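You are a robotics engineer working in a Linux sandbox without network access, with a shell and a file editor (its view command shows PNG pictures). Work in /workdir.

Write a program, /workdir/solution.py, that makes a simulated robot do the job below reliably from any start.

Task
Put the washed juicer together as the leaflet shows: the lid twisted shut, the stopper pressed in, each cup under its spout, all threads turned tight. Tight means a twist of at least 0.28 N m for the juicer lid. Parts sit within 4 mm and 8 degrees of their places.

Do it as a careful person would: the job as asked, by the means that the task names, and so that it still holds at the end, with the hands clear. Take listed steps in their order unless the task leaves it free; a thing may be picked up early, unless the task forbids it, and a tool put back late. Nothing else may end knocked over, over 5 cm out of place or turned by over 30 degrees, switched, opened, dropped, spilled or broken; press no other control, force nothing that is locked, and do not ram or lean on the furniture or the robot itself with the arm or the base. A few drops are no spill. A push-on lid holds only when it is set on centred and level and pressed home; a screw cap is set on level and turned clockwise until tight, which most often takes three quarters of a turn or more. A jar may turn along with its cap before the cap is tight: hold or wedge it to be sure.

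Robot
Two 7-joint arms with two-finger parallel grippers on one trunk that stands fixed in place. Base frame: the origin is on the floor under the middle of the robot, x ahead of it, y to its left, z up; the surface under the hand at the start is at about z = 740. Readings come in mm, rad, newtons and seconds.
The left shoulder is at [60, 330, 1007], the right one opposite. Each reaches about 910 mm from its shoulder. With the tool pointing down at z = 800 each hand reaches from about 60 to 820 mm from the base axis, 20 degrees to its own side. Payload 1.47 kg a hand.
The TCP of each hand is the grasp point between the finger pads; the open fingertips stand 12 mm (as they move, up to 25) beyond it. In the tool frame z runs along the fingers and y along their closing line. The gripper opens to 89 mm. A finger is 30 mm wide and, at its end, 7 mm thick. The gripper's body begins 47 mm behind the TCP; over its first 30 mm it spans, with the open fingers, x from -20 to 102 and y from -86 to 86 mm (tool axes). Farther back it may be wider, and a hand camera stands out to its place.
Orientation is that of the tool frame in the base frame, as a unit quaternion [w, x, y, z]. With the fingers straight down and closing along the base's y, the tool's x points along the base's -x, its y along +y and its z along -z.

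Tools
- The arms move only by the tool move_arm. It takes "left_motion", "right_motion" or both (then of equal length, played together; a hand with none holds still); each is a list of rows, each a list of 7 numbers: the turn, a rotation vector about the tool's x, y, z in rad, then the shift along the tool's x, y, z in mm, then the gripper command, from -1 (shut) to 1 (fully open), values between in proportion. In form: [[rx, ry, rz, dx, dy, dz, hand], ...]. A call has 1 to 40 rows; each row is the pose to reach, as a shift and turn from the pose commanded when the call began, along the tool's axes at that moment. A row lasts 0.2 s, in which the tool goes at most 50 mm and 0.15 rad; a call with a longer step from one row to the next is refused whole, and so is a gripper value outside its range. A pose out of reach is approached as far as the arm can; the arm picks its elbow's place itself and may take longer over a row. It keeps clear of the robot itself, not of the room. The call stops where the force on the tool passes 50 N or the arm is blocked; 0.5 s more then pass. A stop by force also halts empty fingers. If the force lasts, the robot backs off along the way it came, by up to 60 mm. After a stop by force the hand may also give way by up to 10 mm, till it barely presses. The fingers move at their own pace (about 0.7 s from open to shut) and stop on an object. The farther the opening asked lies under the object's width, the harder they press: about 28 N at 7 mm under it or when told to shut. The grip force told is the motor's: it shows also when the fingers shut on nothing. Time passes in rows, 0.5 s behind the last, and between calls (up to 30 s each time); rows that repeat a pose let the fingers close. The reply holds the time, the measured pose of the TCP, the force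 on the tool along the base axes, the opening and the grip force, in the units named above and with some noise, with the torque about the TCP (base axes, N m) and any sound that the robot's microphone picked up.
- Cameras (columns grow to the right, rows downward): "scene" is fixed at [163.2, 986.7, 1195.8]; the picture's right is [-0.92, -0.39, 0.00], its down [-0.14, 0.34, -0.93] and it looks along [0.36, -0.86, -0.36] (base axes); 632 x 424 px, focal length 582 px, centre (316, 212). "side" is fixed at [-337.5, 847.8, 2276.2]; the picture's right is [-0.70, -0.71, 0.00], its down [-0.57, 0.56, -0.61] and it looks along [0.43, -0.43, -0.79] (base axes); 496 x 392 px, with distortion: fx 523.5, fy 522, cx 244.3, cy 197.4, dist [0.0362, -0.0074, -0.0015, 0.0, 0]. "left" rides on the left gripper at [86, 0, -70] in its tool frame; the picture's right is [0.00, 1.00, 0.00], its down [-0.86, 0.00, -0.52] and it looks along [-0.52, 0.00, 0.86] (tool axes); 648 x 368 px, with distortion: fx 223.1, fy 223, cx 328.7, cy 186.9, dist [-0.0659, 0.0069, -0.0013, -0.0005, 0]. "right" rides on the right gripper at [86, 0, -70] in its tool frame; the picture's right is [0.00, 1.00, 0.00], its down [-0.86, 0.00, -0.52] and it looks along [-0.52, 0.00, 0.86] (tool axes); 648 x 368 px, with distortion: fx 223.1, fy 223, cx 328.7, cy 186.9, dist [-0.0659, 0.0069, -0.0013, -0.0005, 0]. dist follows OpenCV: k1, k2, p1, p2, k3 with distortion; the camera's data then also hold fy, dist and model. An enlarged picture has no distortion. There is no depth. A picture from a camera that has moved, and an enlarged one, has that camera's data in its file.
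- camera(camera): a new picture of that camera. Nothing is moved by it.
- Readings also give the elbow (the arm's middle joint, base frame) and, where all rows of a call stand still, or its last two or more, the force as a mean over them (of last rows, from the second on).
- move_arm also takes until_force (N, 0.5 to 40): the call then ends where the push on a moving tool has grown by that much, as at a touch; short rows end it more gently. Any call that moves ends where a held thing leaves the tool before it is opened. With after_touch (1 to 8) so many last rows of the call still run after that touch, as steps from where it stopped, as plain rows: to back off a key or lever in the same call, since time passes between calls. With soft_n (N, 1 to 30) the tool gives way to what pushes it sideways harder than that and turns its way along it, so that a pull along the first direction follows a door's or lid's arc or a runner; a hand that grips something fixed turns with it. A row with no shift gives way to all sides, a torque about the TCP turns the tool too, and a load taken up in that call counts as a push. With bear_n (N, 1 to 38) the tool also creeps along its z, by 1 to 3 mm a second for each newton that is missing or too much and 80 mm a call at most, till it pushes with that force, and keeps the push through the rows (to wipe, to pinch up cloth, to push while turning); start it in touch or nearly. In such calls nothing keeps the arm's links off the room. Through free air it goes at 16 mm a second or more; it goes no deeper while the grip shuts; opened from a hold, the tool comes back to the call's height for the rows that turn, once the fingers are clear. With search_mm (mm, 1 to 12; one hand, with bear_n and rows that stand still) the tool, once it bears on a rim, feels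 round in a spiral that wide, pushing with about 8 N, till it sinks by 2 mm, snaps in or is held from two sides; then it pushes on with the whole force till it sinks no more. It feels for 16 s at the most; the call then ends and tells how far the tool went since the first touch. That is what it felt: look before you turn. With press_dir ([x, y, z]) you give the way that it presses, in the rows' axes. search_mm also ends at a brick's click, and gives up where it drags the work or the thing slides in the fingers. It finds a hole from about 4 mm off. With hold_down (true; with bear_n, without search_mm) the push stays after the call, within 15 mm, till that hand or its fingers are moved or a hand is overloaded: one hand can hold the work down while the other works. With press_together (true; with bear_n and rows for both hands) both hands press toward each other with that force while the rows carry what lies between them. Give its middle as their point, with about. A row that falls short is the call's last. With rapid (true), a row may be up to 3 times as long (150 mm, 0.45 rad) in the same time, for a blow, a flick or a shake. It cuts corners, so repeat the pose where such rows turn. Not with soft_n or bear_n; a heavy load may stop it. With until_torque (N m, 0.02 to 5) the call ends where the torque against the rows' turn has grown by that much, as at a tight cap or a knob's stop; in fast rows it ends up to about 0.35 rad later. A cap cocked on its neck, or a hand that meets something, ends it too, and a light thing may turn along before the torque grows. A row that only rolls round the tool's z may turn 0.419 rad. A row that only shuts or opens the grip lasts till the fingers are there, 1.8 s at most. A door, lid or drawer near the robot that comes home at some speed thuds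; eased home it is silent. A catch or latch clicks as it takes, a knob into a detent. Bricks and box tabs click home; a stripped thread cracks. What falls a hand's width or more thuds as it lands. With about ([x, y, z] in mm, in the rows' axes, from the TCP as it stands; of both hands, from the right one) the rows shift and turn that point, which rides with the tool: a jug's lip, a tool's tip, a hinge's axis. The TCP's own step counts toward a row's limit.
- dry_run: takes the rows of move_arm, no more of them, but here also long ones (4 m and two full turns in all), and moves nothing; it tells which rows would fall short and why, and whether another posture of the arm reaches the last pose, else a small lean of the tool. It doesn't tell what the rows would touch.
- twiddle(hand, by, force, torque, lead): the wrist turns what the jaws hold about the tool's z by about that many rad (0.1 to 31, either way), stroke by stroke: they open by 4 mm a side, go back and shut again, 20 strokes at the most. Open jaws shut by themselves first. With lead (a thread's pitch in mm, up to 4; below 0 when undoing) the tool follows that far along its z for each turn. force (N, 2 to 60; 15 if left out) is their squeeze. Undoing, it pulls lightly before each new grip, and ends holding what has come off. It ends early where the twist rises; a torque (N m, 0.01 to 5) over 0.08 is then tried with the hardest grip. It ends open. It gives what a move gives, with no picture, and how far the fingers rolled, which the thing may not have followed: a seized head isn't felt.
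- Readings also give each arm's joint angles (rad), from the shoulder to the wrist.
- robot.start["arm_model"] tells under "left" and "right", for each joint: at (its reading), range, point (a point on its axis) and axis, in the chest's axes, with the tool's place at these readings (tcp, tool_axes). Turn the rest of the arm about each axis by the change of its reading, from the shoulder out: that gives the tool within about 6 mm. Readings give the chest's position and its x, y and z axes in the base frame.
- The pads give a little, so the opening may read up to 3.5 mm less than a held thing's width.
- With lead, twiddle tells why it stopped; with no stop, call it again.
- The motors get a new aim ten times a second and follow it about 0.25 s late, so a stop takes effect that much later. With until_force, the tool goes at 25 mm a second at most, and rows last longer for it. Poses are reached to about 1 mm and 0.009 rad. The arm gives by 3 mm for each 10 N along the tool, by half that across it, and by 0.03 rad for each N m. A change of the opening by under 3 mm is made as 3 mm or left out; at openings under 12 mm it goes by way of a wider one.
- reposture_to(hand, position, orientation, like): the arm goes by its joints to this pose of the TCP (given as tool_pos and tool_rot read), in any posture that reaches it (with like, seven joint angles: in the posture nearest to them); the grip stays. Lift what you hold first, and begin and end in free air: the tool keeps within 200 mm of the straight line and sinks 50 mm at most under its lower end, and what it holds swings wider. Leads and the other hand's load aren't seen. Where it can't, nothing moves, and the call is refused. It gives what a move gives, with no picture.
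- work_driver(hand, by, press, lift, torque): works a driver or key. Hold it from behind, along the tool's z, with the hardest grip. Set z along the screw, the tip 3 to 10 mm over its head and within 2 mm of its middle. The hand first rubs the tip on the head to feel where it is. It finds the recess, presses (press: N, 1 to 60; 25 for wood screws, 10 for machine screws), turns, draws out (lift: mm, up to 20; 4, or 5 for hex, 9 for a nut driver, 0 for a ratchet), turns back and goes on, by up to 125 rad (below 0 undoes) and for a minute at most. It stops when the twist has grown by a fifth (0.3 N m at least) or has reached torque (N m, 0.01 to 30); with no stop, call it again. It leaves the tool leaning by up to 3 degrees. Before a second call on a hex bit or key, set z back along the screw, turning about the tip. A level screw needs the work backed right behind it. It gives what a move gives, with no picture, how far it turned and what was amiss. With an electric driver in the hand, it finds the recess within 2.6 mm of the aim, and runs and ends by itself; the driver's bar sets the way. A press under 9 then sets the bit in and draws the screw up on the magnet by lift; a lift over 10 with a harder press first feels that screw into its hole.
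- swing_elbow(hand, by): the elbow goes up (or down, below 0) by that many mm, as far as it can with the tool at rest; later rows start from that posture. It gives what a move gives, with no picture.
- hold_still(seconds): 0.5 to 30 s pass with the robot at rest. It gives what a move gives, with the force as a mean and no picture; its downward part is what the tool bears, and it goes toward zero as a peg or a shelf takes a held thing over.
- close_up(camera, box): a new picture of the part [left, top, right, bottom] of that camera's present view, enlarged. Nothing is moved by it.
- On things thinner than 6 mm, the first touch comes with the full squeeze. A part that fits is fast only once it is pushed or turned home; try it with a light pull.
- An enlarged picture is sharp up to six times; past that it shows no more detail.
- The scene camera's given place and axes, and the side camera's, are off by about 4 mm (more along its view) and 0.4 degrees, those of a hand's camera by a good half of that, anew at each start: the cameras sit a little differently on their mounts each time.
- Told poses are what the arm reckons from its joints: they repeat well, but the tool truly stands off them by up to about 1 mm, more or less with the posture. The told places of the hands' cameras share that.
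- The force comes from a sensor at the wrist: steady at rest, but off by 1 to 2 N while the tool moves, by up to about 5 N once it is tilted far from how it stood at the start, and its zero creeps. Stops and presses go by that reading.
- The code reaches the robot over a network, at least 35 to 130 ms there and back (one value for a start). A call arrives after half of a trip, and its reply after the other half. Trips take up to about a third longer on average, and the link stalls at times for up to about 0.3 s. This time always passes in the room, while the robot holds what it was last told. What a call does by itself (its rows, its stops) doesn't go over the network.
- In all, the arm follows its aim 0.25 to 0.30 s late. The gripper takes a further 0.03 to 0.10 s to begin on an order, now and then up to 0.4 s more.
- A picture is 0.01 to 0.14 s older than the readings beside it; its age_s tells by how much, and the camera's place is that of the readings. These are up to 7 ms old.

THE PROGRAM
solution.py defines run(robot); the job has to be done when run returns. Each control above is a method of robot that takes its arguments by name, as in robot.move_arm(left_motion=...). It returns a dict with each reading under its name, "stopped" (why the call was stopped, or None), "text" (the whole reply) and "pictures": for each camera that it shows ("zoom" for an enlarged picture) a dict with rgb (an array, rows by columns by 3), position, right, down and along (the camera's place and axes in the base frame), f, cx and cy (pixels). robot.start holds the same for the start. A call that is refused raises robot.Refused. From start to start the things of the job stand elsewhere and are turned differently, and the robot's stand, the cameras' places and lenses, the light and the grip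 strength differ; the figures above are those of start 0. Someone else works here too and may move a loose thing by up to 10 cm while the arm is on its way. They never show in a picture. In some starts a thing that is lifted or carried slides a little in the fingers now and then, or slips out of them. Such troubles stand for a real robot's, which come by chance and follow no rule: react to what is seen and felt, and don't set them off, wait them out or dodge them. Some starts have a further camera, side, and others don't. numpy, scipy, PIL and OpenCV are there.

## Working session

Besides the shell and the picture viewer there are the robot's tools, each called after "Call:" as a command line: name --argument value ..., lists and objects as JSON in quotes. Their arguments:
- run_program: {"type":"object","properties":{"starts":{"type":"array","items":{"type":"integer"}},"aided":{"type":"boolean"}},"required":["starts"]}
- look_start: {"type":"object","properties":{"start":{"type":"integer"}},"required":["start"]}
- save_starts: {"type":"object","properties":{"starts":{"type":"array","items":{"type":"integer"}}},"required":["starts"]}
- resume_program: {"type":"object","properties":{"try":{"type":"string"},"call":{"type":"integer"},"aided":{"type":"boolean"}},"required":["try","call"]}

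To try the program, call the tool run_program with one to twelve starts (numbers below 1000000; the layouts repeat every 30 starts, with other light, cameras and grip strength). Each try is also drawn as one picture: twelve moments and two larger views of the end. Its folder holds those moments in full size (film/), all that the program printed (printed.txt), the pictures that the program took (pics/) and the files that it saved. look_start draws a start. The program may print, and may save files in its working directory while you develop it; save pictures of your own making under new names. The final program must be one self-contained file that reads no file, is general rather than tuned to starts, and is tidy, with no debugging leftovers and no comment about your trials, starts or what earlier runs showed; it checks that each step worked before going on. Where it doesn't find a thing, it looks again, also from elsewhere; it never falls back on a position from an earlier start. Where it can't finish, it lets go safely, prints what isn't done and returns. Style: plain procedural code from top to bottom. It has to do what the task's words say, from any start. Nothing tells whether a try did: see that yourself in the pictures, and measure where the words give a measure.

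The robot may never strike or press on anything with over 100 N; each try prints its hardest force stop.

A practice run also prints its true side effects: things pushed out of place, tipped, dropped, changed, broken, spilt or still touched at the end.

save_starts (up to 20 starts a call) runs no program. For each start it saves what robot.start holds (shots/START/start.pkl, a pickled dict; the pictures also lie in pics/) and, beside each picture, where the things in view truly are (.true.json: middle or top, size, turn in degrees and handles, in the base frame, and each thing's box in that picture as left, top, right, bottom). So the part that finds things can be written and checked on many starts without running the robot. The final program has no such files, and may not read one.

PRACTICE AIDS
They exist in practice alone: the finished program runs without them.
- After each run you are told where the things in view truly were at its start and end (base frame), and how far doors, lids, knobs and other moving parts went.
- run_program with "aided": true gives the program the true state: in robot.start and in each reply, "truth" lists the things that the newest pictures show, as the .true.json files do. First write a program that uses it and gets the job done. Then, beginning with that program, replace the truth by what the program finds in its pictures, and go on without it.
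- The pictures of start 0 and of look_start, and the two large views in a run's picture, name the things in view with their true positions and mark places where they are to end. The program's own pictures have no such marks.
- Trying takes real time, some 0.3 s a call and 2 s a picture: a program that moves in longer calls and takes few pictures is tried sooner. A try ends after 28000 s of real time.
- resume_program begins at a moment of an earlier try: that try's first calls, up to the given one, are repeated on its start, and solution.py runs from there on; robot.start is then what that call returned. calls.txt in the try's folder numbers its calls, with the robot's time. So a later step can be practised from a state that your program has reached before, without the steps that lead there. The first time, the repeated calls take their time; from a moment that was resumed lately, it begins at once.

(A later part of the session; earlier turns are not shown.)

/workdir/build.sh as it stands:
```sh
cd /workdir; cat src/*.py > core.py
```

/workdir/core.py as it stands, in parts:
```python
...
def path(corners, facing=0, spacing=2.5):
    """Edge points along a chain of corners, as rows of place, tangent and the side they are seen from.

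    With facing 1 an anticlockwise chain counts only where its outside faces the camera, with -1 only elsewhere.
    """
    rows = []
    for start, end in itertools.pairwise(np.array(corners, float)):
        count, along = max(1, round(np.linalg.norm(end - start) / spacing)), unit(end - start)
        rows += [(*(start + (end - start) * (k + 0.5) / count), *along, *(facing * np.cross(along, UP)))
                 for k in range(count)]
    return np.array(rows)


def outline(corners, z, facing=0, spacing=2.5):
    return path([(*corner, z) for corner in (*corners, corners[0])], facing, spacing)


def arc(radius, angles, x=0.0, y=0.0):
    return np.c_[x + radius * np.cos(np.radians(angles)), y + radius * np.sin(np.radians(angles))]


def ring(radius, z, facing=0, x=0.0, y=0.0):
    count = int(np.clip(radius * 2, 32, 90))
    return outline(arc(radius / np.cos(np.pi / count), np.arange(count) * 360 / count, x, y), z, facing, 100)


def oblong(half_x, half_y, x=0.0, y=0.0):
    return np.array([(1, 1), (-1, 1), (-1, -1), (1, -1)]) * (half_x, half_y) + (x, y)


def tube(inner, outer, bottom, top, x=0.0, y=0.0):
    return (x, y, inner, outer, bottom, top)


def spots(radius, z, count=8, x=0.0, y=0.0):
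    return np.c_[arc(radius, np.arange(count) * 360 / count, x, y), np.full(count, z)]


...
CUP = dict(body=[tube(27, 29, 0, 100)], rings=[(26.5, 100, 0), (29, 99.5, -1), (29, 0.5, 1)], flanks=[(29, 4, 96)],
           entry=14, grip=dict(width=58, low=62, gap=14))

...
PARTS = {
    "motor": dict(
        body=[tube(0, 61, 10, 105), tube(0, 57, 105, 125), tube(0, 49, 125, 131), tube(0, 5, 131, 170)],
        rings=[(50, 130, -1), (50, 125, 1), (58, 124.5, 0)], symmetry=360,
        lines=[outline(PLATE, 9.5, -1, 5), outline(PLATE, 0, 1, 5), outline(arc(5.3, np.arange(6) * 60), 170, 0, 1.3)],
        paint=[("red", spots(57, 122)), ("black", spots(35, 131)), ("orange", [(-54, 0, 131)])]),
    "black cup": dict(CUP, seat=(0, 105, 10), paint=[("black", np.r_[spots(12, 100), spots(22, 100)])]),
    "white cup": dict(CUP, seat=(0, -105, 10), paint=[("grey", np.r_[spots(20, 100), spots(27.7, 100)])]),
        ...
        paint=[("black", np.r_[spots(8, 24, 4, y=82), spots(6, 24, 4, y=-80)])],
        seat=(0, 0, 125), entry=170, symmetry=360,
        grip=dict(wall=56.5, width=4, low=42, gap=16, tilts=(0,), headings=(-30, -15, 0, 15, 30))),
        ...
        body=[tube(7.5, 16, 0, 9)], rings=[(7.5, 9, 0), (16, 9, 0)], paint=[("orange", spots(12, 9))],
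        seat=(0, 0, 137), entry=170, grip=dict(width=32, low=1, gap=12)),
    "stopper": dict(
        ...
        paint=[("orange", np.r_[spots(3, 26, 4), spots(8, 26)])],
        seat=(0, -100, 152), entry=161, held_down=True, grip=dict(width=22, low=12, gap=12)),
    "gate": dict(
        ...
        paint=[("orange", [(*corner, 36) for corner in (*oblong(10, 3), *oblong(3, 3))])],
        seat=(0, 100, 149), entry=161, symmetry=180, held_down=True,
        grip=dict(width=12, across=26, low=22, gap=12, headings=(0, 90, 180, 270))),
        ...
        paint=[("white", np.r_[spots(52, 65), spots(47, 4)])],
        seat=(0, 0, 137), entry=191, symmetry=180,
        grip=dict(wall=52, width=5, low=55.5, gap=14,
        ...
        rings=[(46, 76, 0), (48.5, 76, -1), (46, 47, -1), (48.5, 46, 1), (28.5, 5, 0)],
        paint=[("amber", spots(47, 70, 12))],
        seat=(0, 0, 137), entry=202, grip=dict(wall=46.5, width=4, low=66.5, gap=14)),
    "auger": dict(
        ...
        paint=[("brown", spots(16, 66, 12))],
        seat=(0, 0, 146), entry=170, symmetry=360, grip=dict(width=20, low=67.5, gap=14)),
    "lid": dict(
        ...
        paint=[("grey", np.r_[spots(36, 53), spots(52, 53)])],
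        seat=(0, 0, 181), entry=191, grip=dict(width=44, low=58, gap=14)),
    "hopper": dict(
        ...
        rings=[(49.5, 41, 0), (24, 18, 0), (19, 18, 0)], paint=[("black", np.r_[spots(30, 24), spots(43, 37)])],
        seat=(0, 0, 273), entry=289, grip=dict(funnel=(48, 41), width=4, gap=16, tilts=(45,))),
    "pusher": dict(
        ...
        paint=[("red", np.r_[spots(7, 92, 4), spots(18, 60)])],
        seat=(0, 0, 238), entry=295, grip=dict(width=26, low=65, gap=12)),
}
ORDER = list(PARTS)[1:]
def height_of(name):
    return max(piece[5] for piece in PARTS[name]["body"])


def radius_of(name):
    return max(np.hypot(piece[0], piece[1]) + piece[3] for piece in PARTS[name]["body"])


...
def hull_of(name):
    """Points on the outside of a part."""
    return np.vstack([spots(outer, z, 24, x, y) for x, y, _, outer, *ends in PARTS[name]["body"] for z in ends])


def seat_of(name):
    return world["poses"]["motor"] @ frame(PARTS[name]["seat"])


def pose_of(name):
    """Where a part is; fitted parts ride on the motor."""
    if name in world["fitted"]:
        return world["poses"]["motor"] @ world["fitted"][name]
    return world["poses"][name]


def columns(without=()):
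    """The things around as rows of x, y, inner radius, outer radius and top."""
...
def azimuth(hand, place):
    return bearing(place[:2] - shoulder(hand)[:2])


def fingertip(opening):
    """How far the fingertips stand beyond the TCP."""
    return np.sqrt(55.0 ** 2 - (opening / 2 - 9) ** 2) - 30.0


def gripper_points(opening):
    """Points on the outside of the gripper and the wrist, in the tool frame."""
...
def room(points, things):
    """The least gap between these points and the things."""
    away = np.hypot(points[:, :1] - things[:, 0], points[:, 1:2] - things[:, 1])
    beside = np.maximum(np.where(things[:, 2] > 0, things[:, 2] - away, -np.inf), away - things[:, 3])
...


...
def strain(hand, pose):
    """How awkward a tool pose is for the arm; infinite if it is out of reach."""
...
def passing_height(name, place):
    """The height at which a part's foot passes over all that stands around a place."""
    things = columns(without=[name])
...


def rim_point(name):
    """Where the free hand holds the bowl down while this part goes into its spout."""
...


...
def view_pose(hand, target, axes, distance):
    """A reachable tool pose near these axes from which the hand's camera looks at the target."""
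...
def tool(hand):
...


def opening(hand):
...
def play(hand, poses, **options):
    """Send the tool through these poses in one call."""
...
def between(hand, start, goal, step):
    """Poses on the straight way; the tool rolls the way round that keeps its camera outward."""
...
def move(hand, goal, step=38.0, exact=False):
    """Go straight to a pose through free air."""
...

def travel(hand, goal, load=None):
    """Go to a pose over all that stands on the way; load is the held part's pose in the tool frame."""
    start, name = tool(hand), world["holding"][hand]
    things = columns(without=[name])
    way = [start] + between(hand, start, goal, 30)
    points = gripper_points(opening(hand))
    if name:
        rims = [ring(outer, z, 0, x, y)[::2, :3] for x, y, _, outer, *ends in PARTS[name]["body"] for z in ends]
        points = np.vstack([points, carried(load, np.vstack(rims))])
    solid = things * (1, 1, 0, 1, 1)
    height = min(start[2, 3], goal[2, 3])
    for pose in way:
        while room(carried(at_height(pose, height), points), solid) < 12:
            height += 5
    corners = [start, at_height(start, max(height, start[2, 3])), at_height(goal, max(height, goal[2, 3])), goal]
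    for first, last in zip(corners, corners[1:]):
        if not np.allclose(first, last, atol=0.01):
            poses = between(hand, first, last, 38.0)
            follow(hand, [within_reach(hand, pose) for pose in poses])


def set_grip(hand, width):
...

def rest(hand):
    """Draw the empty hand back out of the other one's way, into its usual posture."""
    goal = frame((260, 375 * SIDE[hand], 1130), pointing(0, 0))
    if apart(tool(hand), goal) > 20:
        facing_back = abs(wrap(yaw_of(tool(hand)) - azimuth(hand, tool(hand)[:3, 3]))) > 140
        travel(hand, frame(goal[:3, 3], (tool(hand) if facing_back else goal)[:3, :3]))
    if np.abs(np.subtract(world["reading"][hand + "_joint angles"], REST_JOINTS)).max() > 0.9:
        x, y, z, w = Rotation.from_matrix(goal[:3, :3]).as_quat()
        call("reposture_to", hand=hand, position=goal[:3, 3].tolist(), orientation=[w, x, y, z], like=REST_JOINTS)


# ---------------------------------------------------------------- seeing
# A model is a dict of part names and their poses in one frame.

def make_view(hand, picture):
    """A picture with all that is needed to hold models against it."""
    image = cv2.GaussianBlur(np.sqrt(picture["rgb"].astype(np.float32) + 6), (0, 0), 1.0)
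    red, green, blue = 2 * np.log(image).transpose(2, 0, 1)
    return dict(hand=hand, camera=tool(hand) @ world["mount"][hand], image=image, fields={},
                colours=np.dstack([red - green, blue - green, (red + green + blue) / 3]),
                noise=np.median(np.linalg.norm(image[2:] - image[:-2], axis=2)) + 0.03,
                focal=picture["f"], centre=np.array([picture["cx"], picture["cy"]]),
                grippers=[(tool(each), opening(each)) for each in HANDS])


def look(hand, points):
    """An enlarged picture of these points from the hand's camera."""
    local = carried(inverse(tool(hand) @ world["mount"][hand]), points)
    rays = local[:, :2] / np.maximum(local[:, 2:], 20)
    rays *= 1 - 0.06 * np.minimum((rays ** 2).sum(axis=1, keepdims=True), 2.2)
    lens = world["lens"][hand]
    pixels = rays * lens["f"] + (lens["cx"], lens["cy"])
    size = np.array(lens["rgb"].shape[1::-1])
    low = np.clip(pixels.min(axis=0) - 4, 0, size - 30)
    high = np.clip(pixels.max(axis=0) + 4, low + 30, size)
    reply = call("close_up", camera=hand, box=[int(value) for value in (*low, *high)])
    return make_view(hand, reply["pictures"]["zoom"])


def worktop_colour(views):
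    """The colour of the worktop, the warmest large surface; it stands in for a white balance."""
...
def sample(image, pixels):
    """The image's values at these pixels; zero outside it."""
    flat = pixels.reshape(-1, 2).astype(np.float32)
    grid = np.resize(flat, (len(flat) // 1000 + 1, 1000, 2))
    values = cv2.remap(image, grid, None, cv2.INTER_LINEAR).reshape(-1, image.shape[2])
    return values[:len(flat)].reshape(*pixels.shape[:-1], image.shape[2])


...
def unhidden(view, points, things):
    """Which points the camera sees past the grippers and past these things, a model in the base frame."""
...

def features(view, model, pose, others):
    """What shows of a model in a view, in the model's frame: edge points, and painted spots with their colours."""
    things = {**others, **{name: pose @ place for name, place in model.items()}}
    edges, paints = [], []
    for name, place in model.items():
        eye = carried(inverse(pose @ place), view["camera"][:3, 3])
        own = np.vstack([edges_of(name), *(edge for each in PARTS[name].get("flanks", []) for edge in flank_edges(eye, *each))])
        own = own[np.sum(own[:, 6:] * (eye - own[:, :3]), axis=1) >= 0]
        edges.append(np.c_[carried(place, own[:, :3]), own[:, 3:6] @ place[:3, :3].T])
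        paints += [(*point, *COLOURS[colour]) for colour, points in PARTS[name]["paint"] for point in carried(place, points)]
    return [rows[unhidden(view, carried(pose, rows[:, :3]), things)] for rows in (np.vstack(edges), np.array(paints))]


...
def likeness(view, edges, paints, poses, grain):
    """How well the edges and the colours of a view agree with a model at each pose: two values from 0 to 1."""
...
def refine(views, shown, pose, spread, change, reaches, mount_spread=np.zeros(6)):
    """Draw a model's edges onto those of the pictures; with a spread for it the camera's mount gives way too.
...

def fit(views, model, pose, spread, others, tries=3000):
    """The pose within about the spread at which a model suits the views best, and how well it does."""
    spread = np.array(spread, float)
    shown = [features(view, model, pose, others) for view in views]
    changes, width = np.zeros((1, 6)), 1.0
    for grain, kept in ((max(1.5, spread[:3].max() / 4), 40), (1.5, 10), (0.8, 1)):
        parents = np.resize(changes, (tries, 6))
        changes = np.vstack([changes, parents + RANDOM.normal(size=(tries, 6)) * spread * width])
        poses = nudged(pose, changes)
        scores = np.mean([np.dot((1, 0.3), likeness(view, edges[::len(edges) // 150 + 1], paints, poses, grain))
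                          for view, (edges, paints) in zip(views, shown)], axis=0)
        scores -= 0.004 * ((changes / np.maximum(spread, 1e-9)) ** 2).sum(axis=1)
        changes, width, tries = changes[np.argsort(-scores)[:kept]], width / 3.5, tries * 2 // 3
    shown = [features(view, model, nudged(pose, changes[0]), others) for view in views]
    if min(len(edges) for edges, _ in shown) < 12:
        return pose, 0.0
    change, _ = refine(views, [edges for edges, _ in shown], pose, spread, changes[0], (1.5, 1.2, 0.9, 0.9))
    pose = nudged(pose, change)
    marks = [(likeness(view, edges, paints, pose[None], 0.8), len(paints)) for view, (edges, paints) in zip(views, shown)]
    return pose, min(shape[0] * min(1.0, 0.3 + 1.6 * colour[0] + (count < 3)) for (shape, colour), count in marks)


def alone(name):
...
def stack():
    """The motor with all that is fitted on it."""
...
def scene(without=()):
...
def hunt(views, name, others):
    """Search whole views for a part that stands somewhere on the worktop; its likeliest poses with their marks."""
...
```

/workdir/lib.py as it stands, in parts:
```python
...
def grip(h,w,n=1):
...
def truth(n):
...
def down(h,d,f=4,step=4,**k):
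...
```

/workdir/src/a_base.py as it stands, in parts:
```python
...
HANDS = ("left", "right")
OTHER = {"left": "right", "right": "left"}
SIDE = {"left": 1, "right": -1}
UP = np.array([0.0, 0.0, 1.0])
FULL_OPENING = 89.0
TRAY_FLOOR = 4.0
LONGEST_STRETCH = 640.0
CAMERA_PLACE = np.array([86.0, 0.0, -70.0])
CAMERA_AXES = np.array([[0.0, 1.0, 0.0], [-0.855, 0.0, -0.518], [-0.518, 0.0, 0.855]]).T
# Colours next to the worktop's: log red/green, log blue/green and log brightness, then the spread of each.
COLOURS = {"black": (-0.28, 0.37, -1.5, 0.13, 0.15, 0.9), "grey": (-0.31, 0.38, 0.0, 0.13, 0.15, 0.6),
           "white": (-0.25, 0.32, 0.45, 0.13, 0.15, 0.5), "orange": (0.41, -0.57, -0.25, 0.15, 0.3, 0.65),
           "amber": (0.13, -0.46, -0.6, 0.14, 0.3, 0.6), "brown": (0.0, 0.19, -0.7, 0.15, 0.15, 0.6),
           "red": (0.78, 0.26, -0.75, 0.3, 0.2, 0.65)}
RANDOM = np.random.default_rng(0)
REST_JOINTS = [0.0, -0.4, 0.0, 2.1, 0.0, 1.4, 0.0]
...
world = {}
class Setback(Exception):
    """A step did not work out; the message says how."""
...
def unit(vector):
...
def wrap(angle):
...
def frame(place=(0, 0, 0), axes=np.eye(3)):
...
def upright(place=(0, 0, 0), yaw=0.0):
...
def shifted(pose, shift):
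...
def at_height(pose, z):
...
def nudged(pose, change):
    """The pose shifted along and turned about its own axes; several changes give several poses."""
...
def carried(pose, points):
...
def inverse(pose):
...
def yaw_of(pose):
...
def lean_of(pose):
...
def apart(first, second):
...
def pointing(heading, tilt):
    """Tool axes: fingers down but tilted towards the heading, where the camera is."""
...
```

```bash
cd /workdir; python - <<'E'
s=open('src/a_base.py').read()
s=s.replace('''"red": (0.78, 0.26, -0.75, 0.3, 0.2, 0.65)}''','''"red": (0.78, 0.26, -0.75, 0.3, 0.2, 0.65), "pitch": (-0.28, 0.38, -2.3, 0.16, 0.18, 0.6)}''')
s=s.replace('"black": (-0.28, 0.37, -1.5, 0.13, 0.15, 0.9)','"black": (-0.28, 0.37, -1.1, 0.13, 0.15, 0.7)')
s=s.replace('RANDOM =','GOOD_MARK = 0.4\nRANDOM =')
open('src/a_base.py','w').write(s)
s=open('src/b_parts.py').read()
s=s.replace('''paint=[("black", np.r_[spots(12, 100), spots(22, 100)])]''','''paint=[("pitch", np.r_[spots(10, 100), spots(20, 100)])]''')
s=s.replace('''paint=[("amber", spots(47, 70, 12))]''','''paint=[("amber", np.r_[spots(47, 76, 12), spots(45.5, 66, 12)])]''')
s=s.replace('''tube(0, 5, 131, 170)],
''','''tube(0, 5, 131, 170),
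              tube(0, 64, 0, 9, y=80), tube(0, 64, 0, 9, y=-80)],
''')
s=s.replace('''outline(arc(5.3, np.arange(6) * 60), 170, 0, 1.3)],''','''outline(arc(5.3, np.arange(6) * 60), 170, 0, 1.3),
               ring(32.5, 13, 0, y=105), ring(32.5, 13, 0, y=-105)],''')
s=s.replace("entry=14, grip","entry=14, push=3, grip")
s=s.replace("seat=(0, 0, 125), entry=170,","seat=(0, 0, 125), entry=170, push=8, twist=4,")
s=s.replace("seat=(0, 0, 137), entry=170,","seat=(0, 0, 137), entry=170, push=25,")
s=s.replace("seat=(0, -100, 152), entry=161,","seat=(0, -100, 152), entry=161, push=28,")
s=s.replace("seat=(0, 100, 149), entry=161,","seat=(0, 100, 149), entry=161, push=8,")
s=s.replace("seat=(0, 0, 137), entry=191,","seat=(0, 0, 137), entry=191, push=6,")
s=s.replace("seat=(0, 0, 137), entry=202,","seat=(0, 0, 137), entry=202, push=6,")
s=s.replace("seat=(0, 0, 146), entry=170,","seat=(0, 0, 146), entry=170, push=8, twist=33,")
s=s.replace("seat=(0, 0, 181), entry=191,","seat=(0, 0, 181), entry=191, push=5, thread=5,")
s=s.replace("seat=(0, 0, 273), entry=289,","seat=(0, 0, 273), entry=289, push=8,")
s=s.replace("seat=(0, 0, 238), entry=295,","seat=(0, 0, 238), entry=295, push=6,")
s=s.replace('''def seat_of(name):
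    return world["poses"]["motor"] @ frame(PARTS[name]["seat"])
''','''def seat_of(name):
    """Where a part belongs; the spouts' parts go with the bowl, which has some play on the motor."""
    base = world["poses"]["motor"]
    if PARTS[name].get("held_down") and "bowl" in world["fitted"]:
        base = pose_of("bowl") @ inverse(frame(PARTS["bowl"]["seat"]))
    return base @ frame(PARTS[name]["seat"])
''')
s=s.replace('''    rows = []
    for name in set(world["poses"]) - set(without):''','''    rows = [(*world["holder"][:2], 0, 60, np.inf)] if world["holder"] is not None else []
    for name in set(world["poses"]) - set(without):''')
open('src/b_parts.py','w').write(s)
s=open('src/d_move.py').read()
a=s.index('def rest(hand):')
s=s[:a]+'''def rest(hand):
    """Draw the empty hand back out of the other one's way, into its usual posture."""
    goal = frame((260, 375 * SIDE[hand], 1130), pointing(0, 0))
    facing_back = abs(wrap(yaw_of(tool(hand)) - azimuth(hand, tool(hand)[:3, 3]))) > 140
    if apart(tool(hand), goal) > 20 and not facing_back:
        travel(hand, goal)
    if np.abs(np.subtract(world["reading"][hand + "_joint angles"], REST_JOINTS)).max() > 0.9:
        x, y, z, w = Rotation.from_matrix(goal[:3, :3]).as_quat()
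        call("reposture_to", hand=hand, position=goal[:3, 3].tolist(), orientation=[w, x, y, z], like=REST_JOINTS)


def load_on(hand):
    """The force and the torque on the tool, read while it stands still."""
    reply = call("hold_still", seconds=0.5)
    return np.array(reply[hand + "_mean force"]), np.array(reply[hand + "_ft_torque"])


def feel_way(hand, shift, step, force):
    """Shift the tool in short steps until something pushes back; tells whether something did."""
    goal = shifted(tool(hand), shift)
    poses = between(hand, tool(hand), goal, step)
    return any(play(hand, poses[first:first + 40], until_force=force)["stopped"] for first in range(0, len(poses), 40))


def bear(hand, poses, force, **options):
    """Go through these poses while pushing straight down."""
    return play(hand, poses, bear_n=force, press_dir=(-tool(hand)[2, :3]).tolist(), **options)


def unload(hand, free):
    """Give way until the force on the tool is what it was in free air."""
    for _ in range(5):
        force = load_on(hand)[0] - free
        if np.linalg.norm(force) < 2.0:
            return
        along = tool(hand)[:3, 2]
        play(hand, [shifted(tool(hand), 0.17 * (force + along * (force @ along)))])


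'''
s=s.replace('''        rims = [ring(outer, z, 0, x, y)[::2, :3] for x, y, _, outer, *ends in PARTS[name]["body"] for z in ends]
        points = np.vstack([points, carried(load, np.vstack(rims))])
''','''        points = np.vstack([points, carried(world["load"], hull_of(name))])
''').replace('def travel(hand, goal, load=None):','def travel(hand, goal):').replace('''over all that stands on the way; load is the held part's pose in the tool frame."""''','''over all that stands on the way."""''')
s=s.replace("    solid = things * (1, 1, 0, 1, 1)\n","    solid = things[np.isfinite(things[:, 4])] * (1, 1, 0, 1, 1)\n")
open('src/d_move.py','w').write(s)
s=open('src/e_see.py').read()
s=s.replace('''def features(view, model, pose, others):
    """What shows of a model in a view, in the model's frame: edge points, and painted spots with their colours."""''','''def features(view, model, pose, others, ball=(0, 0, 0, np.inf)):
    """What shows of a model within a ball, in its own frame: edge points, and painted spots with their colours."""''')
s=s.replace('''    return [rows[unhidden(view, carried(pose, rows[:, :3]), things)] for rows in (np.vstack(edges), np.array(paints))]''','''    near = [rows[np.linalg.norm(rows[:, :3] - ball[:3], axis=1) < ball[3]] for rows in (np.vstack(edges), np.array(paints))]
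    return [rows[unhidden(view, carried(pose, rows[:, :3]), things)] for rows in near]''')
s=s.replace("def fit(views, model, pose, spread, others, tries=3000):","def fit(views, model, pose, spread, others, tries=3000, ball=(0, 0, 0, np.inf)):")
s=s.replace("features(view, model, pose, others) for view in views]\n    changes","features(view, model, pose, others, ball) for view in views]\n    changes")
s=s.replace("nudged(pose, changes[0]), others) for","nudged(pose, changes[0]), others, ball) for")
s=s.replace("grid = np.resize(flat, (len(flat) // 1000 + 1, 1000, 2))","grid = np.resize(flat, (len(flat) // 1000 + 1, 1000, 2))")
open('src/e_see.py','w').write(s)
E
cat > src/f_find.py <<'E'
# ---------------------------------------------------------------- finding things

def around(model, pose, margin):
    """Points that enclose a model with a margin."""
    hull = np.vstack([carried(pose @ place, hull_of(name)) for name, place in model.items()])
    return np.vstack([hull + shift for shift in (*np.eye(3) * margin, *np.eye(3) * -margin)])


def survey(aside):
    """Pictures of the whole worktop, two from each hand."""
    views = []
    for hand in HANDS:
        y = SIDE[hand] * (270 + aside)
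        for x in (350, 510):
            travel(hand, frame((x, y, 1130), pointing(0, 30)))
            views.append(look(hand, [(*corner, world["table"] + 20) for corner in oblong(190, 340, x + 80, y)]))
        world["worktop"].setdefault(hand, worktop_colour(views[-2:]))
        rest(hand)
    return views


def girth(name):
    return max(outer for x, y, _, outer, *_ in PARTS[name]["body"] if abs(x) + abs(y) == 0)


def find_missing():
    """Look all over the worktop for the things whose place is not known."""
    for aside in (0, -90, 60):
        missing = [name for name in PARTS if name not in world["poses"]]
        if not missing:
            return
        views = survey(aside)
        found = [(mark, name, pose) for name in missing for pose, mark in hunt(views, name, scene())]
        for mark, name, pose in sorted(found, key=lambda each: -each[0]):
            taken = any(np.linalg.norm((pose - place)[:2, 3]) < 0.75 * (girth(name) + girth(other))
                        for other, place in scene().items())
            if mark > GOOD_MARK + 0.05 and name not in world["poses"] and not taken:
                world["poses"][name] = at_height(pose, world["table"] + (0 if name == "motor" else TRAY_FLOOR))


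def lose(name):
    del world["poses"][name]
    raise Setback(f"the {name} is not where it was")


def calibrate(hand):
    """Work out how the camera sits on the hand, and the worktop's height, from views all round the motor."""
    views, model = [], alone("motor")
    target = world["poses"]["motor"][:3, 3] + UP * 110
    for turn, tilt, distance in ((-75, 10, 200), (-35, 30, 260), (0, 5, 190), (35, 30, 260), (75, 10, 200)):
        travel(hand, view_pose(hand, target, pointing(azimuth(hand, target) + turn, tilt), distance))
        views.append(look(hand, around(model, world["poses"]["motor"], 8)))
    rest(hand)
    others = scene(without=model)
    pose, mark = fit([views[2]], model, world["poses"]["motor"], (5, 5, 3, 0, 0, 1), others)
    shown = [features(view, model, pose, others)[0] for view in views]
    change, mount = refine(views, shown, pose, (3, 3, 4, 0, 0, 2), np.zeros(6), (6, 5, 4, 3, 2, 1.2, 0.8, 0.8),
                           (3, 3, 4, 0.4, 0.4, 0.4))
    pose = nudged(pose, change)
    marks = [likeness(dict(view, camera=nudged(view["camera"], mount)), edges, [], pose[None], 0.8)[0][0]
             for view, edges in zip(views, shown)]
    if min(mark, *marks) < GOOD_MARK:
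        lose("motor")
    world["mount"][hand] = nudged(world["mount"][hand], mount)
    world["heights"][hand] = pose[2, 3]
    world["table"] = np.mean([TABLE, *world["heights"].values()])
    world["poses"]["motor"] = pose
    for name, place in world["poses"].items():
        world["poses"][name] = at_height(place, world["table"] + (0 if name == "motor" else TRAY_FLOOR))


def sight(hand, name):
    """Look at a loose part from above, and at its neighbours, to see that they still stand where they did."""
    pose = world["poses"][name]
    target = carried(pose, UP * height_of(name) * 0.8)
    travel(hand, view_pose(hand, target, pointing(azimuth(hand, target), 30), 150 + radius_of(name)))
    view = look(hand, around(alone(name), pose, 22))
    spread = (7, 7, 1.5, 0, 0, 4 * ("symmetry" in PARTS[name]))
    world["poses"][name], mark = fit([view], alone(name), pose, spread, scene(without=[name]))
    if mark < GOOD_MARK:
        lose(name)
    return view


def seat_ball(name):
    """The part of the stack that a part goes into: a ball in the motor's frame."""
    x, y, _ = PARTS[name]["seat"]
    return x, y, PARTS[name]["entry"] - 12, girth(name) + 38


def in_hand(hand):
    """The part that a hand holds, as a model in the base frame."""
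    name = world["holding"][hand]
    return {name: tool(hand) @ world["load"]} if name else {}


def find_stack(hand, name):
    """See where the motor stands now, above all around this part's seat; returns the close view."""
    model, others = stack(), {**scene(without=stack()), **in_hand(hand)}
    view = look(hand, around(model, world["poses"]["motor"], 30))
    for spread, tries in (((3, 3, 0, 0, 0, 1), 1000), ((35, 35, 0, 0, 0, 8), 15000)):
        pose, mark = fit([view], model, world["poses"]["motor"], spread, others, tries)
        if mark > GOOD_MARK:
            break
    else:
        raise Setback("the juicer was not recognised")
    world["poses"]["motor"] = pose
    x, y, z, radius = seat_ball(name)
    seat = pose @ frame((x, y, z))
    view = look(hand, np.vstack([around(alone(name), seat_of(name), 12), carried(seat, spots(radius - 15, 0))]))
    model = {each: frame((-x, -y, -z)) @ place for each, place in model.items()}
    seat, mark = fit([view], model, seat, (1, 1, 0, 0, 0, 0.3), others, 500, (0, 0, 0, radius))
    if mark > GOOD_MARK:
        world["poses"]["motor"] = seat @ frame((-x, -y, -z))
    return view


def check_load(hand):
    """See how the part lies in the fingers."""
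    name = world["holding"][hand]
    model, others = {name: world["load"]}, scene(without=[name])
    view = look(hand, around(model, tool(hand), 10))
    turn = 1.5 if "wall" in PARTS[name]["grip"] or "funnel" in PARTS[name]["grip"] else 0.3
    pose, mark = fit([view], model, tool(hand), (1.5, 0.7, 1.0, turn, 1.5, turn), others)
    slid, slid_mark = fit([view], model, tool(hand), (5, 1, 6, turn, 7, turn), others, 8000)
    if slid_mark > mark + 0.08:
        pose, mark = slid, slid_mark
    if mark < GOOD_MARK - 0.1:
        raise Setback("it was not recognised in the fingers")
    world["load"] = inverse(tool(hand)) @ pose @ world["load"]


def peek_pose(hand, name, above):
    """A pose near the one above the seat from which the camera sees the seat past the held part."""
    things, ball = columns(without=[name]), seat_ball(name)
    points = np.vstack([gripper_points(opening(hand)), carried(world["load"], hull_of(name))])
    options = []
    for away, angle, rise in itertools.product(np.array((0.6, 1.2, 1.9)) * girth(name) + 12, range(0, 360, 45), (5, 35)):
        pose = shifted(above, (*arc(away, angle)[0], rise))
        if strain(hand, pose) < np.inf and room(carried(pose, points), things * (1, 1, 0, 1, 1)) > 12:
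            view = dict(camera=pose @ world["mount"][hand], focal=225, centre=np.array([300, 180]),
                        image=np.empty((360, 600, 0)), grippers=[(pose, opening(hand))])
            edges, _ = features(view, stack(), world["poses"]["motor"], {name: pose @ world["load"]}, ball)
            options.append((np.log(len(edges) + 1) - (away + rise) / 500 - strain(hand, pose) / 20, pose))
    return max(options, key=lambda option: option[0], default=(0, above))[1]


E
cat > src/g_job.py <<'E'
# ---------------------------------------------------------------- the job

def way_out(name, pose, grasp):
    """The shift that takes the open fingers clear of a part that they stand around."""
    if "funnel" in PARTS[name]["grip"]:
        return (pose @ grasp)[:3, 2] * -34
    low = carried(pose @ grasp, gripper_points(opening=PARTS[name]["grip"]["width"]))[:, 2].min()
    return UP * (pose[2, 3] + height_of(name) + 14 - low)


def take(name):
    """Pick a loose part up; returns the plan of the grip."""
    plan = plan_grip(name)
    if plan is None:
        raise Setback("there is no room to grip it")
    hand, grasp, width = plan["hand"], plan["grasp"], plan["width"]
    rest(OTHER[hand])
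    first = sight(hand, name)
    set_grip(hand, width + PARTS[name]["grip"]["gap"])
    pose = world["poses"][name]
    travel(hand, shifted(pose @ grasp, way_out(name, pose, grasp)))
    second = look(hand, around(alone(name), pose, 12))
    spread = (2, 2, 1.5, 0, 0, 2 * ("symmetry" in PARTS[name]))
    pose, mark = fit([first, second], alone(name), pose, spread, scene(without=[name]), 1000)
    if mark < GOOD_MARK - 0.05:
        lose(name)
    world["poses"][name] = pose
    out = way_out(name, pose, grasp)
    move(hand, shifted(pose @ grasp, out), exact=True)
    if feel_way(hand, -out, 4, 6):
        move(hand, shifted(pose @ grasp, out))
        raise Setback("the fingers met something on their way down")
    held = set_grip(hand, max(0, width - 8))
    if not max(width - 7, 1.5) < held < width + 4.5:
        let_go(hand, name, out)
        raise Setback("the fingers did not close on it")
    world["holding"][hand], world["load"] = name, inverse(tool(hand)) @ pose
    move(hand, shifted(tool(hand), UP * (passing_height(name, pose[:3, 3]) + 5 - pose[2, 3])), step=20)
    return plan


def let_go(hand, name, out):
    world["holding"][hand] = None
    set_grip(hand, opening(hand) + PARTS[name]["grip"]["gap"] - 2)
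    feel_way(hand, out, 5, 10)


def hold_bowl(name, working):
    """Press the bowl down with the free hand's fingertips, across from the spout that this part goes into."""
    hand, point = OTHER[working], rim_point(name)
    away = unit(point - seat_of(name)[:3, 3] * (1, 1, 0) - UP * point[2])
    points, options = gripper_points(0), []
    for heading, tilt in itertools.product(range(-90, 91, 10), range(0, 46, 5)):
        axes = pointing(heading, tilt)
        pose = frame(point - axes @ (-15 * min(1, tilt / 5), 0, fingertip(0)), axes)
        intrusion = max(0, ((point - carried(pose, points)) @ away).max() - 50)
        options.append((strain(hand, pose) + tilt / 15 + intrusion / 8, pose))
    pose = min(options, key=lambda option: option[0])[1]
    set_grip(hand, 0)
    travel(hand, shifted(pose, UP * 30))
    move(hand, shifted(pose, UP * 7), exact=True)
    world["holder"] = point
    touched = feel_way(hand, UP * -12, 1, 3)
    if not touched or abs(tool(hand)[2, 3] - pose[2, 3]) > 4:
        raise Setback("the free hand did not find the bowl's rim")
    bear(hand, [tool(hand)] * 5, 16, hold_down=True)


def release_bowl(hand):
    if world["holder"] is not None:
        world["holder"] = None
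        move(hand, shifted(tool(hand), UP * 45), step=8)
        rest(hand)


def foot(hand):
    return (tool(hand) @ world["load"])[2, 3]


def turned(hand, angles):
    """The tool's poses when it turns the held part about its own upright axis."""
    axis = frame((tool(hand) @ world["load"])[:3, 3])
    return [axis @ upright(yaw=angle) @ inverse(axis) @ tool(hand) for angle in angles]


def insert(hand, name, turn):
    """Set the held part on its seat, by sight and then by feel; tells whether it went all the way down."""
    part = PARTS[name]

    def over_seat(z):
        return at_height(seat_of(name) @ upright(yaw=turn), z) @ inverse(world["load"])

    passing = passing_height(name, seat_of(name)[:3, 3]) + 5
    travel(hand, peek_pose(hand, name, over_seat(passing)))
    check_load(hand)
    find_stack(hand, name)
    travel(hand, over_seat(passing))
    entry, home = world["table"] + part["entry"], seat_of(name)[2, 3] + part.get("thread", 0)
    if passing > entry + 20 and feel_way(hand, UP * (entry + 10 - passing), 5, 6):
        return False
    check_load(hand)
    move(hand, over_seat(entry + 5), step=5, exact=True)
    free = load_on(hand)[0]
    feel_way(hand, UP * (home - 3 - foot(hand)), 1.5, 3)
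    if foot(hand) > home + 2 and part["push"] > 3:
        bear(hand, [tool(hand)] * 2, part["push"], search_mm=4)
    if foot(hand) > home + 2 and "twist" in part:
        for angles in ((0.25, 0.5, 0.75, 1), (-0.25, -0.5, -0.75, -1), (-0.25, -0.5, -0.75, -1)):
            if foot(hand) > home + 2:
                bear(hand, turned(hand, np.interp(np.arange(1, 13), (0, 12), (0, angles[-1] * part["twist"]))), 4)
    if part["push"] > 10:
        bear(hand, [tool(hand)] * 8, part["push"])
    unload(hand, free)
    return foot(hand) < home + 2.5


def screw_down(hand, name):
    """Turn the lid clockwise, stroke by stroke, until it is tight."""
    width, total = opening(hand), 0.0
    free, slack = load_on(hand)
    while total < 720:
        angles = -np.arange(1, 41) * 2.5
        poses = list(itertools.takewhile(lambda pose: strain(hand, pose) < 12, turned(hand, angles)))
        before = yaw_of(tool(hand))
        stopped = len(poses) > 3 and bear(hand, poses, PARTS[name]["push"], until_torque=TIGHT)["stopped"]
        total += wrap(before - yaw_of(tool(hand)))
        twist = (load_on(hand)[1] - slack)[2]
        if stopped:
            for _ in range(6):
                if twist < TIGHT:
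                    play(hand, turned(hand, [-0.7]))
                    twist = (load_on(hand)[1] - slack)[2]
            play(hand, turned(hand, [1.0]))
            unload(hand, free)
            if twist >= TIGHT:
                return foot(hand) < seat_of(name)[2, 3] + 2.5
        unload(hand, free)
        world["holding"][hand] = None
        set_grip(hand, width + 12)
        play(hand, list(itertools.takewhile(lambda pose: strain(hand, pose) < 10, turned(hand, np.arange(1, 15) * 7.5))))
        set_grip(hand, width - 8)
        world["holding"][hand] = name
    return False


def check_seat(hand, name, turn):
    """Look whether a part sits on its seat; if it does not, it counts as loose again."""
    world["poses"][name] = seat = seat_of(name) @ upright(yaw=turn)
    target = carried(seat, UP * height_of(name) * 0.9)
    travel(hand, view_pose(hand, target, pointing(azimuth(hand, target), 5), 130 + radius_of(name)))
    view = find_stack(hand, name)
    seat = seat_of(name) @ upright(yaw=turn)
    spread = (1.2, 1.2, 3, 1.5, 1.5, 2 * ("symmetry" in PARTS[name]))
    world["poses"][name], mark = fit([view], alone(name), seat, spread, scene(without=[name]))
    pose = world["poses"][name]
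    if mark < GOOD_MARK:
        lose(name)
    middle = UP * height_of(name) / 2
    if np.linalg.norm(carried(pose, middle) - carried(seat, middle)) > 3.5 or lean_of(pose) > 5:
        raise Setback("it does not sit right")
    settled = upright((*carried(pose, middle)[:2], seat[2, 3]), yaw_of(pose))
    world["fitted"][name] = inverse(world["poses"]["motor"]) @ settled


def fit_part(name):
    plan = take(name)
    hand = plan["hand"]
    if PARTS[name].get("held_down"):
        hold_bowl(name, hand)
    for _ in range(3):
        if insert(hand, name, plan["turn"]) and ("thread" not in PARTS[name] or screw_down(hand, name)):
            break
        move(hand, shifted(tool(hand), UP * (passing_height(name, seat_of(name)[:3, 3]) + 5 - foot(hand))), step=5)
    else:
        raise Setback("it would not go in")
    pose = tool(hand) @ world["load"]
    world["poses"][name] = pose
    let_go(hand, name, way_out(name, pose, inverse(world["load"])))
    release_bowl(OTHER[hand])
    check_seat(hand, name, yaw_of(pose) - yaw_of(seat_of(name)))


def run(robot):
    world.clear()
    world.update(robot=robot, reading=robot.start, lens=robot.start["pictures"], table=TABLE, heights={}, worktop={},
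                 mount=dict.fromkeys(HANDS, frame(CAMERA_PLACE, CAMERA_AXES)), poses={}, fitted={}, load=None, holder=None,
                 asked=dict.fromkeys(HANDS, FULL_OPENING), holding=dict.fromkeys(HANDS))
    for hand in HANDS:
        rest(hand)
    find_missing()
    for hand in HANDS:
        calibrate(hand)
    for name in ORDER:
        for attempt in range(4):
            try:
                find_missing()
                fit_part(name)
                break
            except Setback as setback:
                print(f"{name}: {setback}")
                if any(world["holding"].values()):
                    return
        else:
            return
    for hand in HANDS:
        rest(hand)
E
sed -i 's/^TRAY_FLOOR = 4.0/TABLE = 740.0\nTRAY_FLOOR = 4.0\nTIGHT = 0.36/' src/a_base.py
cat > dev.py <<'E'
"""Development hooks: log views, fits and touches against the truth."""
import pickle, numpy as np, time, os, sys, traceback
np.set_printoptions(precision=1,suppress=True,linewidth=200)
import truthlib
from scipy.spatial.transform import Rotation as Rot
def six(T): return np.r_[T[:3,3],Rot.from_matrix(T[:3,:3]).as_rotvec(degrees=True)]
def hook(C):
    W=C.world; S=dict(log=[],n=0,truth={},out=open('dev.txt','w'),fits=[],snap={})
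    def say(*a): print(f"[{S['n']}]",*a,file=S['out'],flush=True)
    S['say']=say
    def caller(d=2): return sys._getframe(d).f_code.co_name
    def chain(): 
        f=sys._getframe(2); o=[]
        while f and len(o)<3:
            if f.f_code.co_name not in('play','call','<genexpr>','wrapped','fit','look','<lambda>'): o.append(f.f_code.co_name)
            f=f.f_back
        return '<'.join(o)
    call0=C.call
    def call(control,**k):
        r=call0(control,**k); S['n']+=1
        if 'truth' in r:
            S['truth'].update(truthlib.poses(r['truth'])); S['raw']=r['truth']
        if control=='close_up': S['pic']=r['pictures']['zoom']
        if control=='move_arm':
            h='left' if 'left_motion' in k else 'right'
            txt=[l for l in r['text'].split('\n') if any(w in l for w in('stopped','heard','reach','went','sank','left the','leant','felt','slid','drag','short','block'))]
            if len(k)>1 or txt:
                n=W['holding'][h]; ft=(C.tool(h)@W['load'])[2,3] if n else C.tool(h)[2,3]
                say(chain(),h,{a:b for a,b in k.items() if 'motion' not in a and a!='press_dir'},'foot' if n else 'tcp','%.1f'%ft,'F',np.array(r[h+'_force']),'Tz %.2f'%r[h+'_ft_torque'][2],'op %.1f'%r[h+'_opening'],' / '.join(t[:150] for t in txt))
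        if control=='hold_still':
            for h in C.HANDS:
                if W['holding'][h]: say(chain(),h,'foot %.1f'%(C.tool(h)@W['load'])[2,3],'F',np.array(r[h+'_mean force']),'Tz %.2f'%r[h+'_ft_torque'][2])
        return r
    C.call=call
    look0=C.look
    def look(hand,pts):
        v=look0(hand,pts); p=S['pic']; v['id']=len(S['log'])
        S['log'].append(dict(tag=caller(),n=S['n'],hand=hand,pic={k:p[k] for k in('rgb','position','right','down','along','f','cx','cy')},tool={h:C.tool(h) for h in C.HANDS},opening={h:C.opening(h) for h in C.HANDS},mount=W['mount'][hand],truth=dict(S['truth']),raw=S.get('raw'),holding=dict(W['holding'])))
        return v
    C.look=look
    fit0=C.fit
    def fit(views,model,pose,spread,others,*a):
        F,m=fit0(views,model,pose,spread,others,*a); who=caller()
        if who!='hunt':
            n=list(model)[0]; T=S['log'][views[-1]['id']]['truth'].get(n); P=F@model[n]; mid=C.carried(P,C.UP*C.height_of(n)/2)
            e='' if T is None else 'err %s yaw %.1f lean %.1f'%(np.r_[mid[:2],P[2,3]]-T[:3,3],C.wrap(C.yaw_of(P)-C.yaw_of(T)),C.lean_of(P))
            say(f'#{len(S["fits"])}',who,n,'mark %.2f'%m,'chg',six(C.inverse(pose)@F),e)
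            S['fits'].append(dict(who=who,ids=[v['id'] for v in views],model=dict(model),pose=pose,spread=spread,others=dict(others),a=a,F=F,mark=m))
        return F,m
    C.fit=fit
    fp=C.fit_part
    def fit_part(name):
        say('=====',name,'t=%.0f'%W['reading']['time'])
        S['snap'][S['n']]={k:(dict(v) if isinstance(v,dict) else v) for k,v in W.items() if k not in('robot','reading')}
        return fp(name)
    C.fit_part=fit_part
    pg=C.plan_grip
    def plan_grip(*a,**k):
        p=pg(*a,**k)
        if p: G=W['poses'][a[0]]@p['grasp']; say('plan',p['hand'],'heading %.0f tilt %.0f turn %.0f cost %.1f'%(C.yaw_of(G),C.lean_of(G),p['turn'],p['cost']))
        return p
    C.plan_grip=plan_grip
    def save():
        pickle.dump(dict(log=S['log'],fits=S['fits'],snap=S['snap'],worktop=W['worktop'],table=W['table']),open('log.pkl','wb'))
    return S,save
def run(C,robot):
    S,save=hook(C)
    try: C.run(robot)
    except Exception: traceback.print_exc(file=sys.stdout)
    finally: S['say']('end',list(C.world['fitted']),'table',C.world['table']); save()
E
cat > solution.py <<'E'
import sys; sys.path.insert(0,'/workdir')
import core, dev
def run(robot): dev.run(core,robot)
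E
sh build.sh; python -c "import core"; python -m pyflakes core.py 2>/dev/null | head
```

```text
(no output)
```

Call:
run_program --starts '[0,9]' --aided true

```text
start 0: the program ran to its end; ended at 370 s after 241 calls; force stops 0; side effects: juicer bowl is still touched; juicer stopper is still touched; picture: runs/015_start0/film.png
truly, at the start (base frame, mm): juicer motor middle [506.0, 110.0, 825.0], turned -96.0 degrees; black pulp cup middle [330.0, 325.0, 794.0], turned -90.0 degrees; white juice cup middle [336.0, -300.0, 794.0], turned -90.0 degrees; juicing bowl middle [542.0, 417.0, 777.0], turned -90.0 degrees; orange shaft seal middle [456.0, -105.0, 748.0], turned -90.0 degrees; white wiper cage middle [558.0, -132.0, 776.0], turned -90.0 degrees; juicer strainer middle [561.0, -280.0, 782.0], turned -90.0 degrees; brown auger middle [428.0, 347.0, 784.0], turned -90.0 degrees; black hopper middle [355.0, -130.0, 765.0], turned -90.0 degrees; red pusher middle [440.0, -300.0, 790.0], turned -90.0 degrees; orange pulp gate middle [413.0, -227.0, 762.0], turned -90.0 degrees; juicer lid middle [360.0, 480.0, 798.0], turned -90.0 degrees; orange juice stopper middle [446.0, -170.0, 757.0], turned -90.0 degrees; blue tray middle [450.0, 417.0, 746.0], turned -90.0 degrees; green tray middle [458.0, -205.0, 748.0], turned -90.0 degrees
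truly, at the end (base frame, mm): juicer motor middle [506.0, 110.0, 825.0], turned -96.0 degrees; black pulp cup middle [517.0, 214.0, 800.0], turned 99.0 degrees; white juice cup middle [495.0, 5.0, 800.0], turned -127.0 degrees; juicing bowl middle [506.0, 110.0, 898.0], turned -97.0 degrees; orange shaft seal middle [506.0, 110.0, 881.0], turned -28.0 degrees; white wiper cage middle [558.0, -132.0, 776.0], turned -90.0 degrees; juicer strainer middle [561.0, -280.0, 782.0], turned -90.0 degrees; brown auger middle [428.0, 347.0, 784.0], turned -90.0 degrees; black hopper middle [355.0, -130.0, 765.0], turned -90.0 degrees; red pusher middle [440.0, -300.0, 790.0], turned -90.0 degrees; orange pulp gate middle [413.0, -227.0, 762.0], turned -90.0 degrees; juicer lid middle [360.0, 480.0, 798.0], turned -90.0 degrees; orange juice stopper middle [478.0, 12.0, 934.0], turned -81.0 degrees; green tray middle [458.0, -205.0, 748.0], turned -90.0 degrees; blue tray middle [450.0, 417.0, 746.0], turned -90.0 degrees; juicer leaflet middle [785.0, 384.0, 873.0], turned -77.0 degrees
seal: the juicer was not recognised
stopper: it was not recognised in the fingers

start 9: the program ran to its end; ended at 362 s after 203 calls; force stops 0; side effects: juicer bowl is still touched; picture: runs/015_start9/film.png
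truly, at the start (base frame, mm): juicer motor middle [546.0, 21.0, 825.0], turned -92.0 degrees; black pulp cup middle [388.0, 233.0, 794.0], turned -90.0 degrees; white juice cup middle [386.0, -400.0, 794.0], turned -90.0 degrees; juicing bowl middle [600.0, 325.0, 777.0], turned -90.0 degrees; orange shaft seal middle [506.0, -205.0, 748.0], turned -90.0 degrees; white wiper cage middle [608.0, -232.0, 776.0], turned -90.0 degrees; juicer strainer middle [611.0, -380.0, 782.0], turned -90.0 degrees; brown auger middle [486.0, 255.0, 784.0], turned -90.0 degrees; black hopper middle [405.0, -230.0, 765.0], turned -90.0 degrees; red pusher middle [490.0, -400.0, 790.0], turned -90.0 degrees; orange pulp gate middle [463.0, -327.0, 762.0], turned -90.0 degrees; juicer lid middle [418.0, 388.0, 798.0], turned -90.0 degrees; orange juice stopper middle [496.0, -270.0, 757.0], turned -90.0 degrees; green tray middle [508.0, -305.0, 748.0], turned -90.0 degrees; blue tray middle [508.0, 325.0, 746.0], turned -90.0 degrees; juicer leaflet middle [804.0, 290.0, 873.0], turned -94.0 degrees
truly, at the end (base frame, mm): juicer motor middle [546.0, 20.0, 825.0], turned -92.0 degrees; black pulp cup middle [543.0, -84.0, 800.0], turned -137.0 degrees; white juice cup middle [550.0, 124.0, 800.0], turned -36.0 degrees; juicing bowl middle [547.0, 20.0, 957.0], turned 79.0 degrees; orange shaft seal middle [506.0, -205.0, 748.0], turned -90.0 degrees; white wiper cage middle [608.0, -232.0, 776.0], turned -90.0 degrees; juicer strainer middle [611.0, -380.0, 782.0], turned -90.0 degrees; brown auger middle [486.0, 255.0, 784.0], turned -90.0 degrees; black hopper middle [405.0, -230.0, 765.0], turned -90.0 degrees; red pusher middle [490.0, -400.0, 790.0], turned -90.0 degrees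; orange pulp gate middle [463.0, -327.0, 762.0], turned -90.0 degrees; juicer lid middle [418.0, 388.0, 798.0], turned -90.0 degrees; orange juice stopper middle [496.0, -270.0, 757.0], turned -90.0 degrees; tea towel middle [100.0, -675.0, 999.0], its own corners [[316.0, -669.0, 847.0], [-103.0, -663.0, 833.0], [-112.0, -682.0, 852.0], [295.0, -691.0, 835.0]], 6% lying open; green tray middle [508.0, -305.0, 748.0], turned -90.0 degrees; juicer leaflet middle [804.0, 290.0, 873.0], turned -94.0 degrees
white cup: the white cup is not where it was
bowl: it would not go in
```

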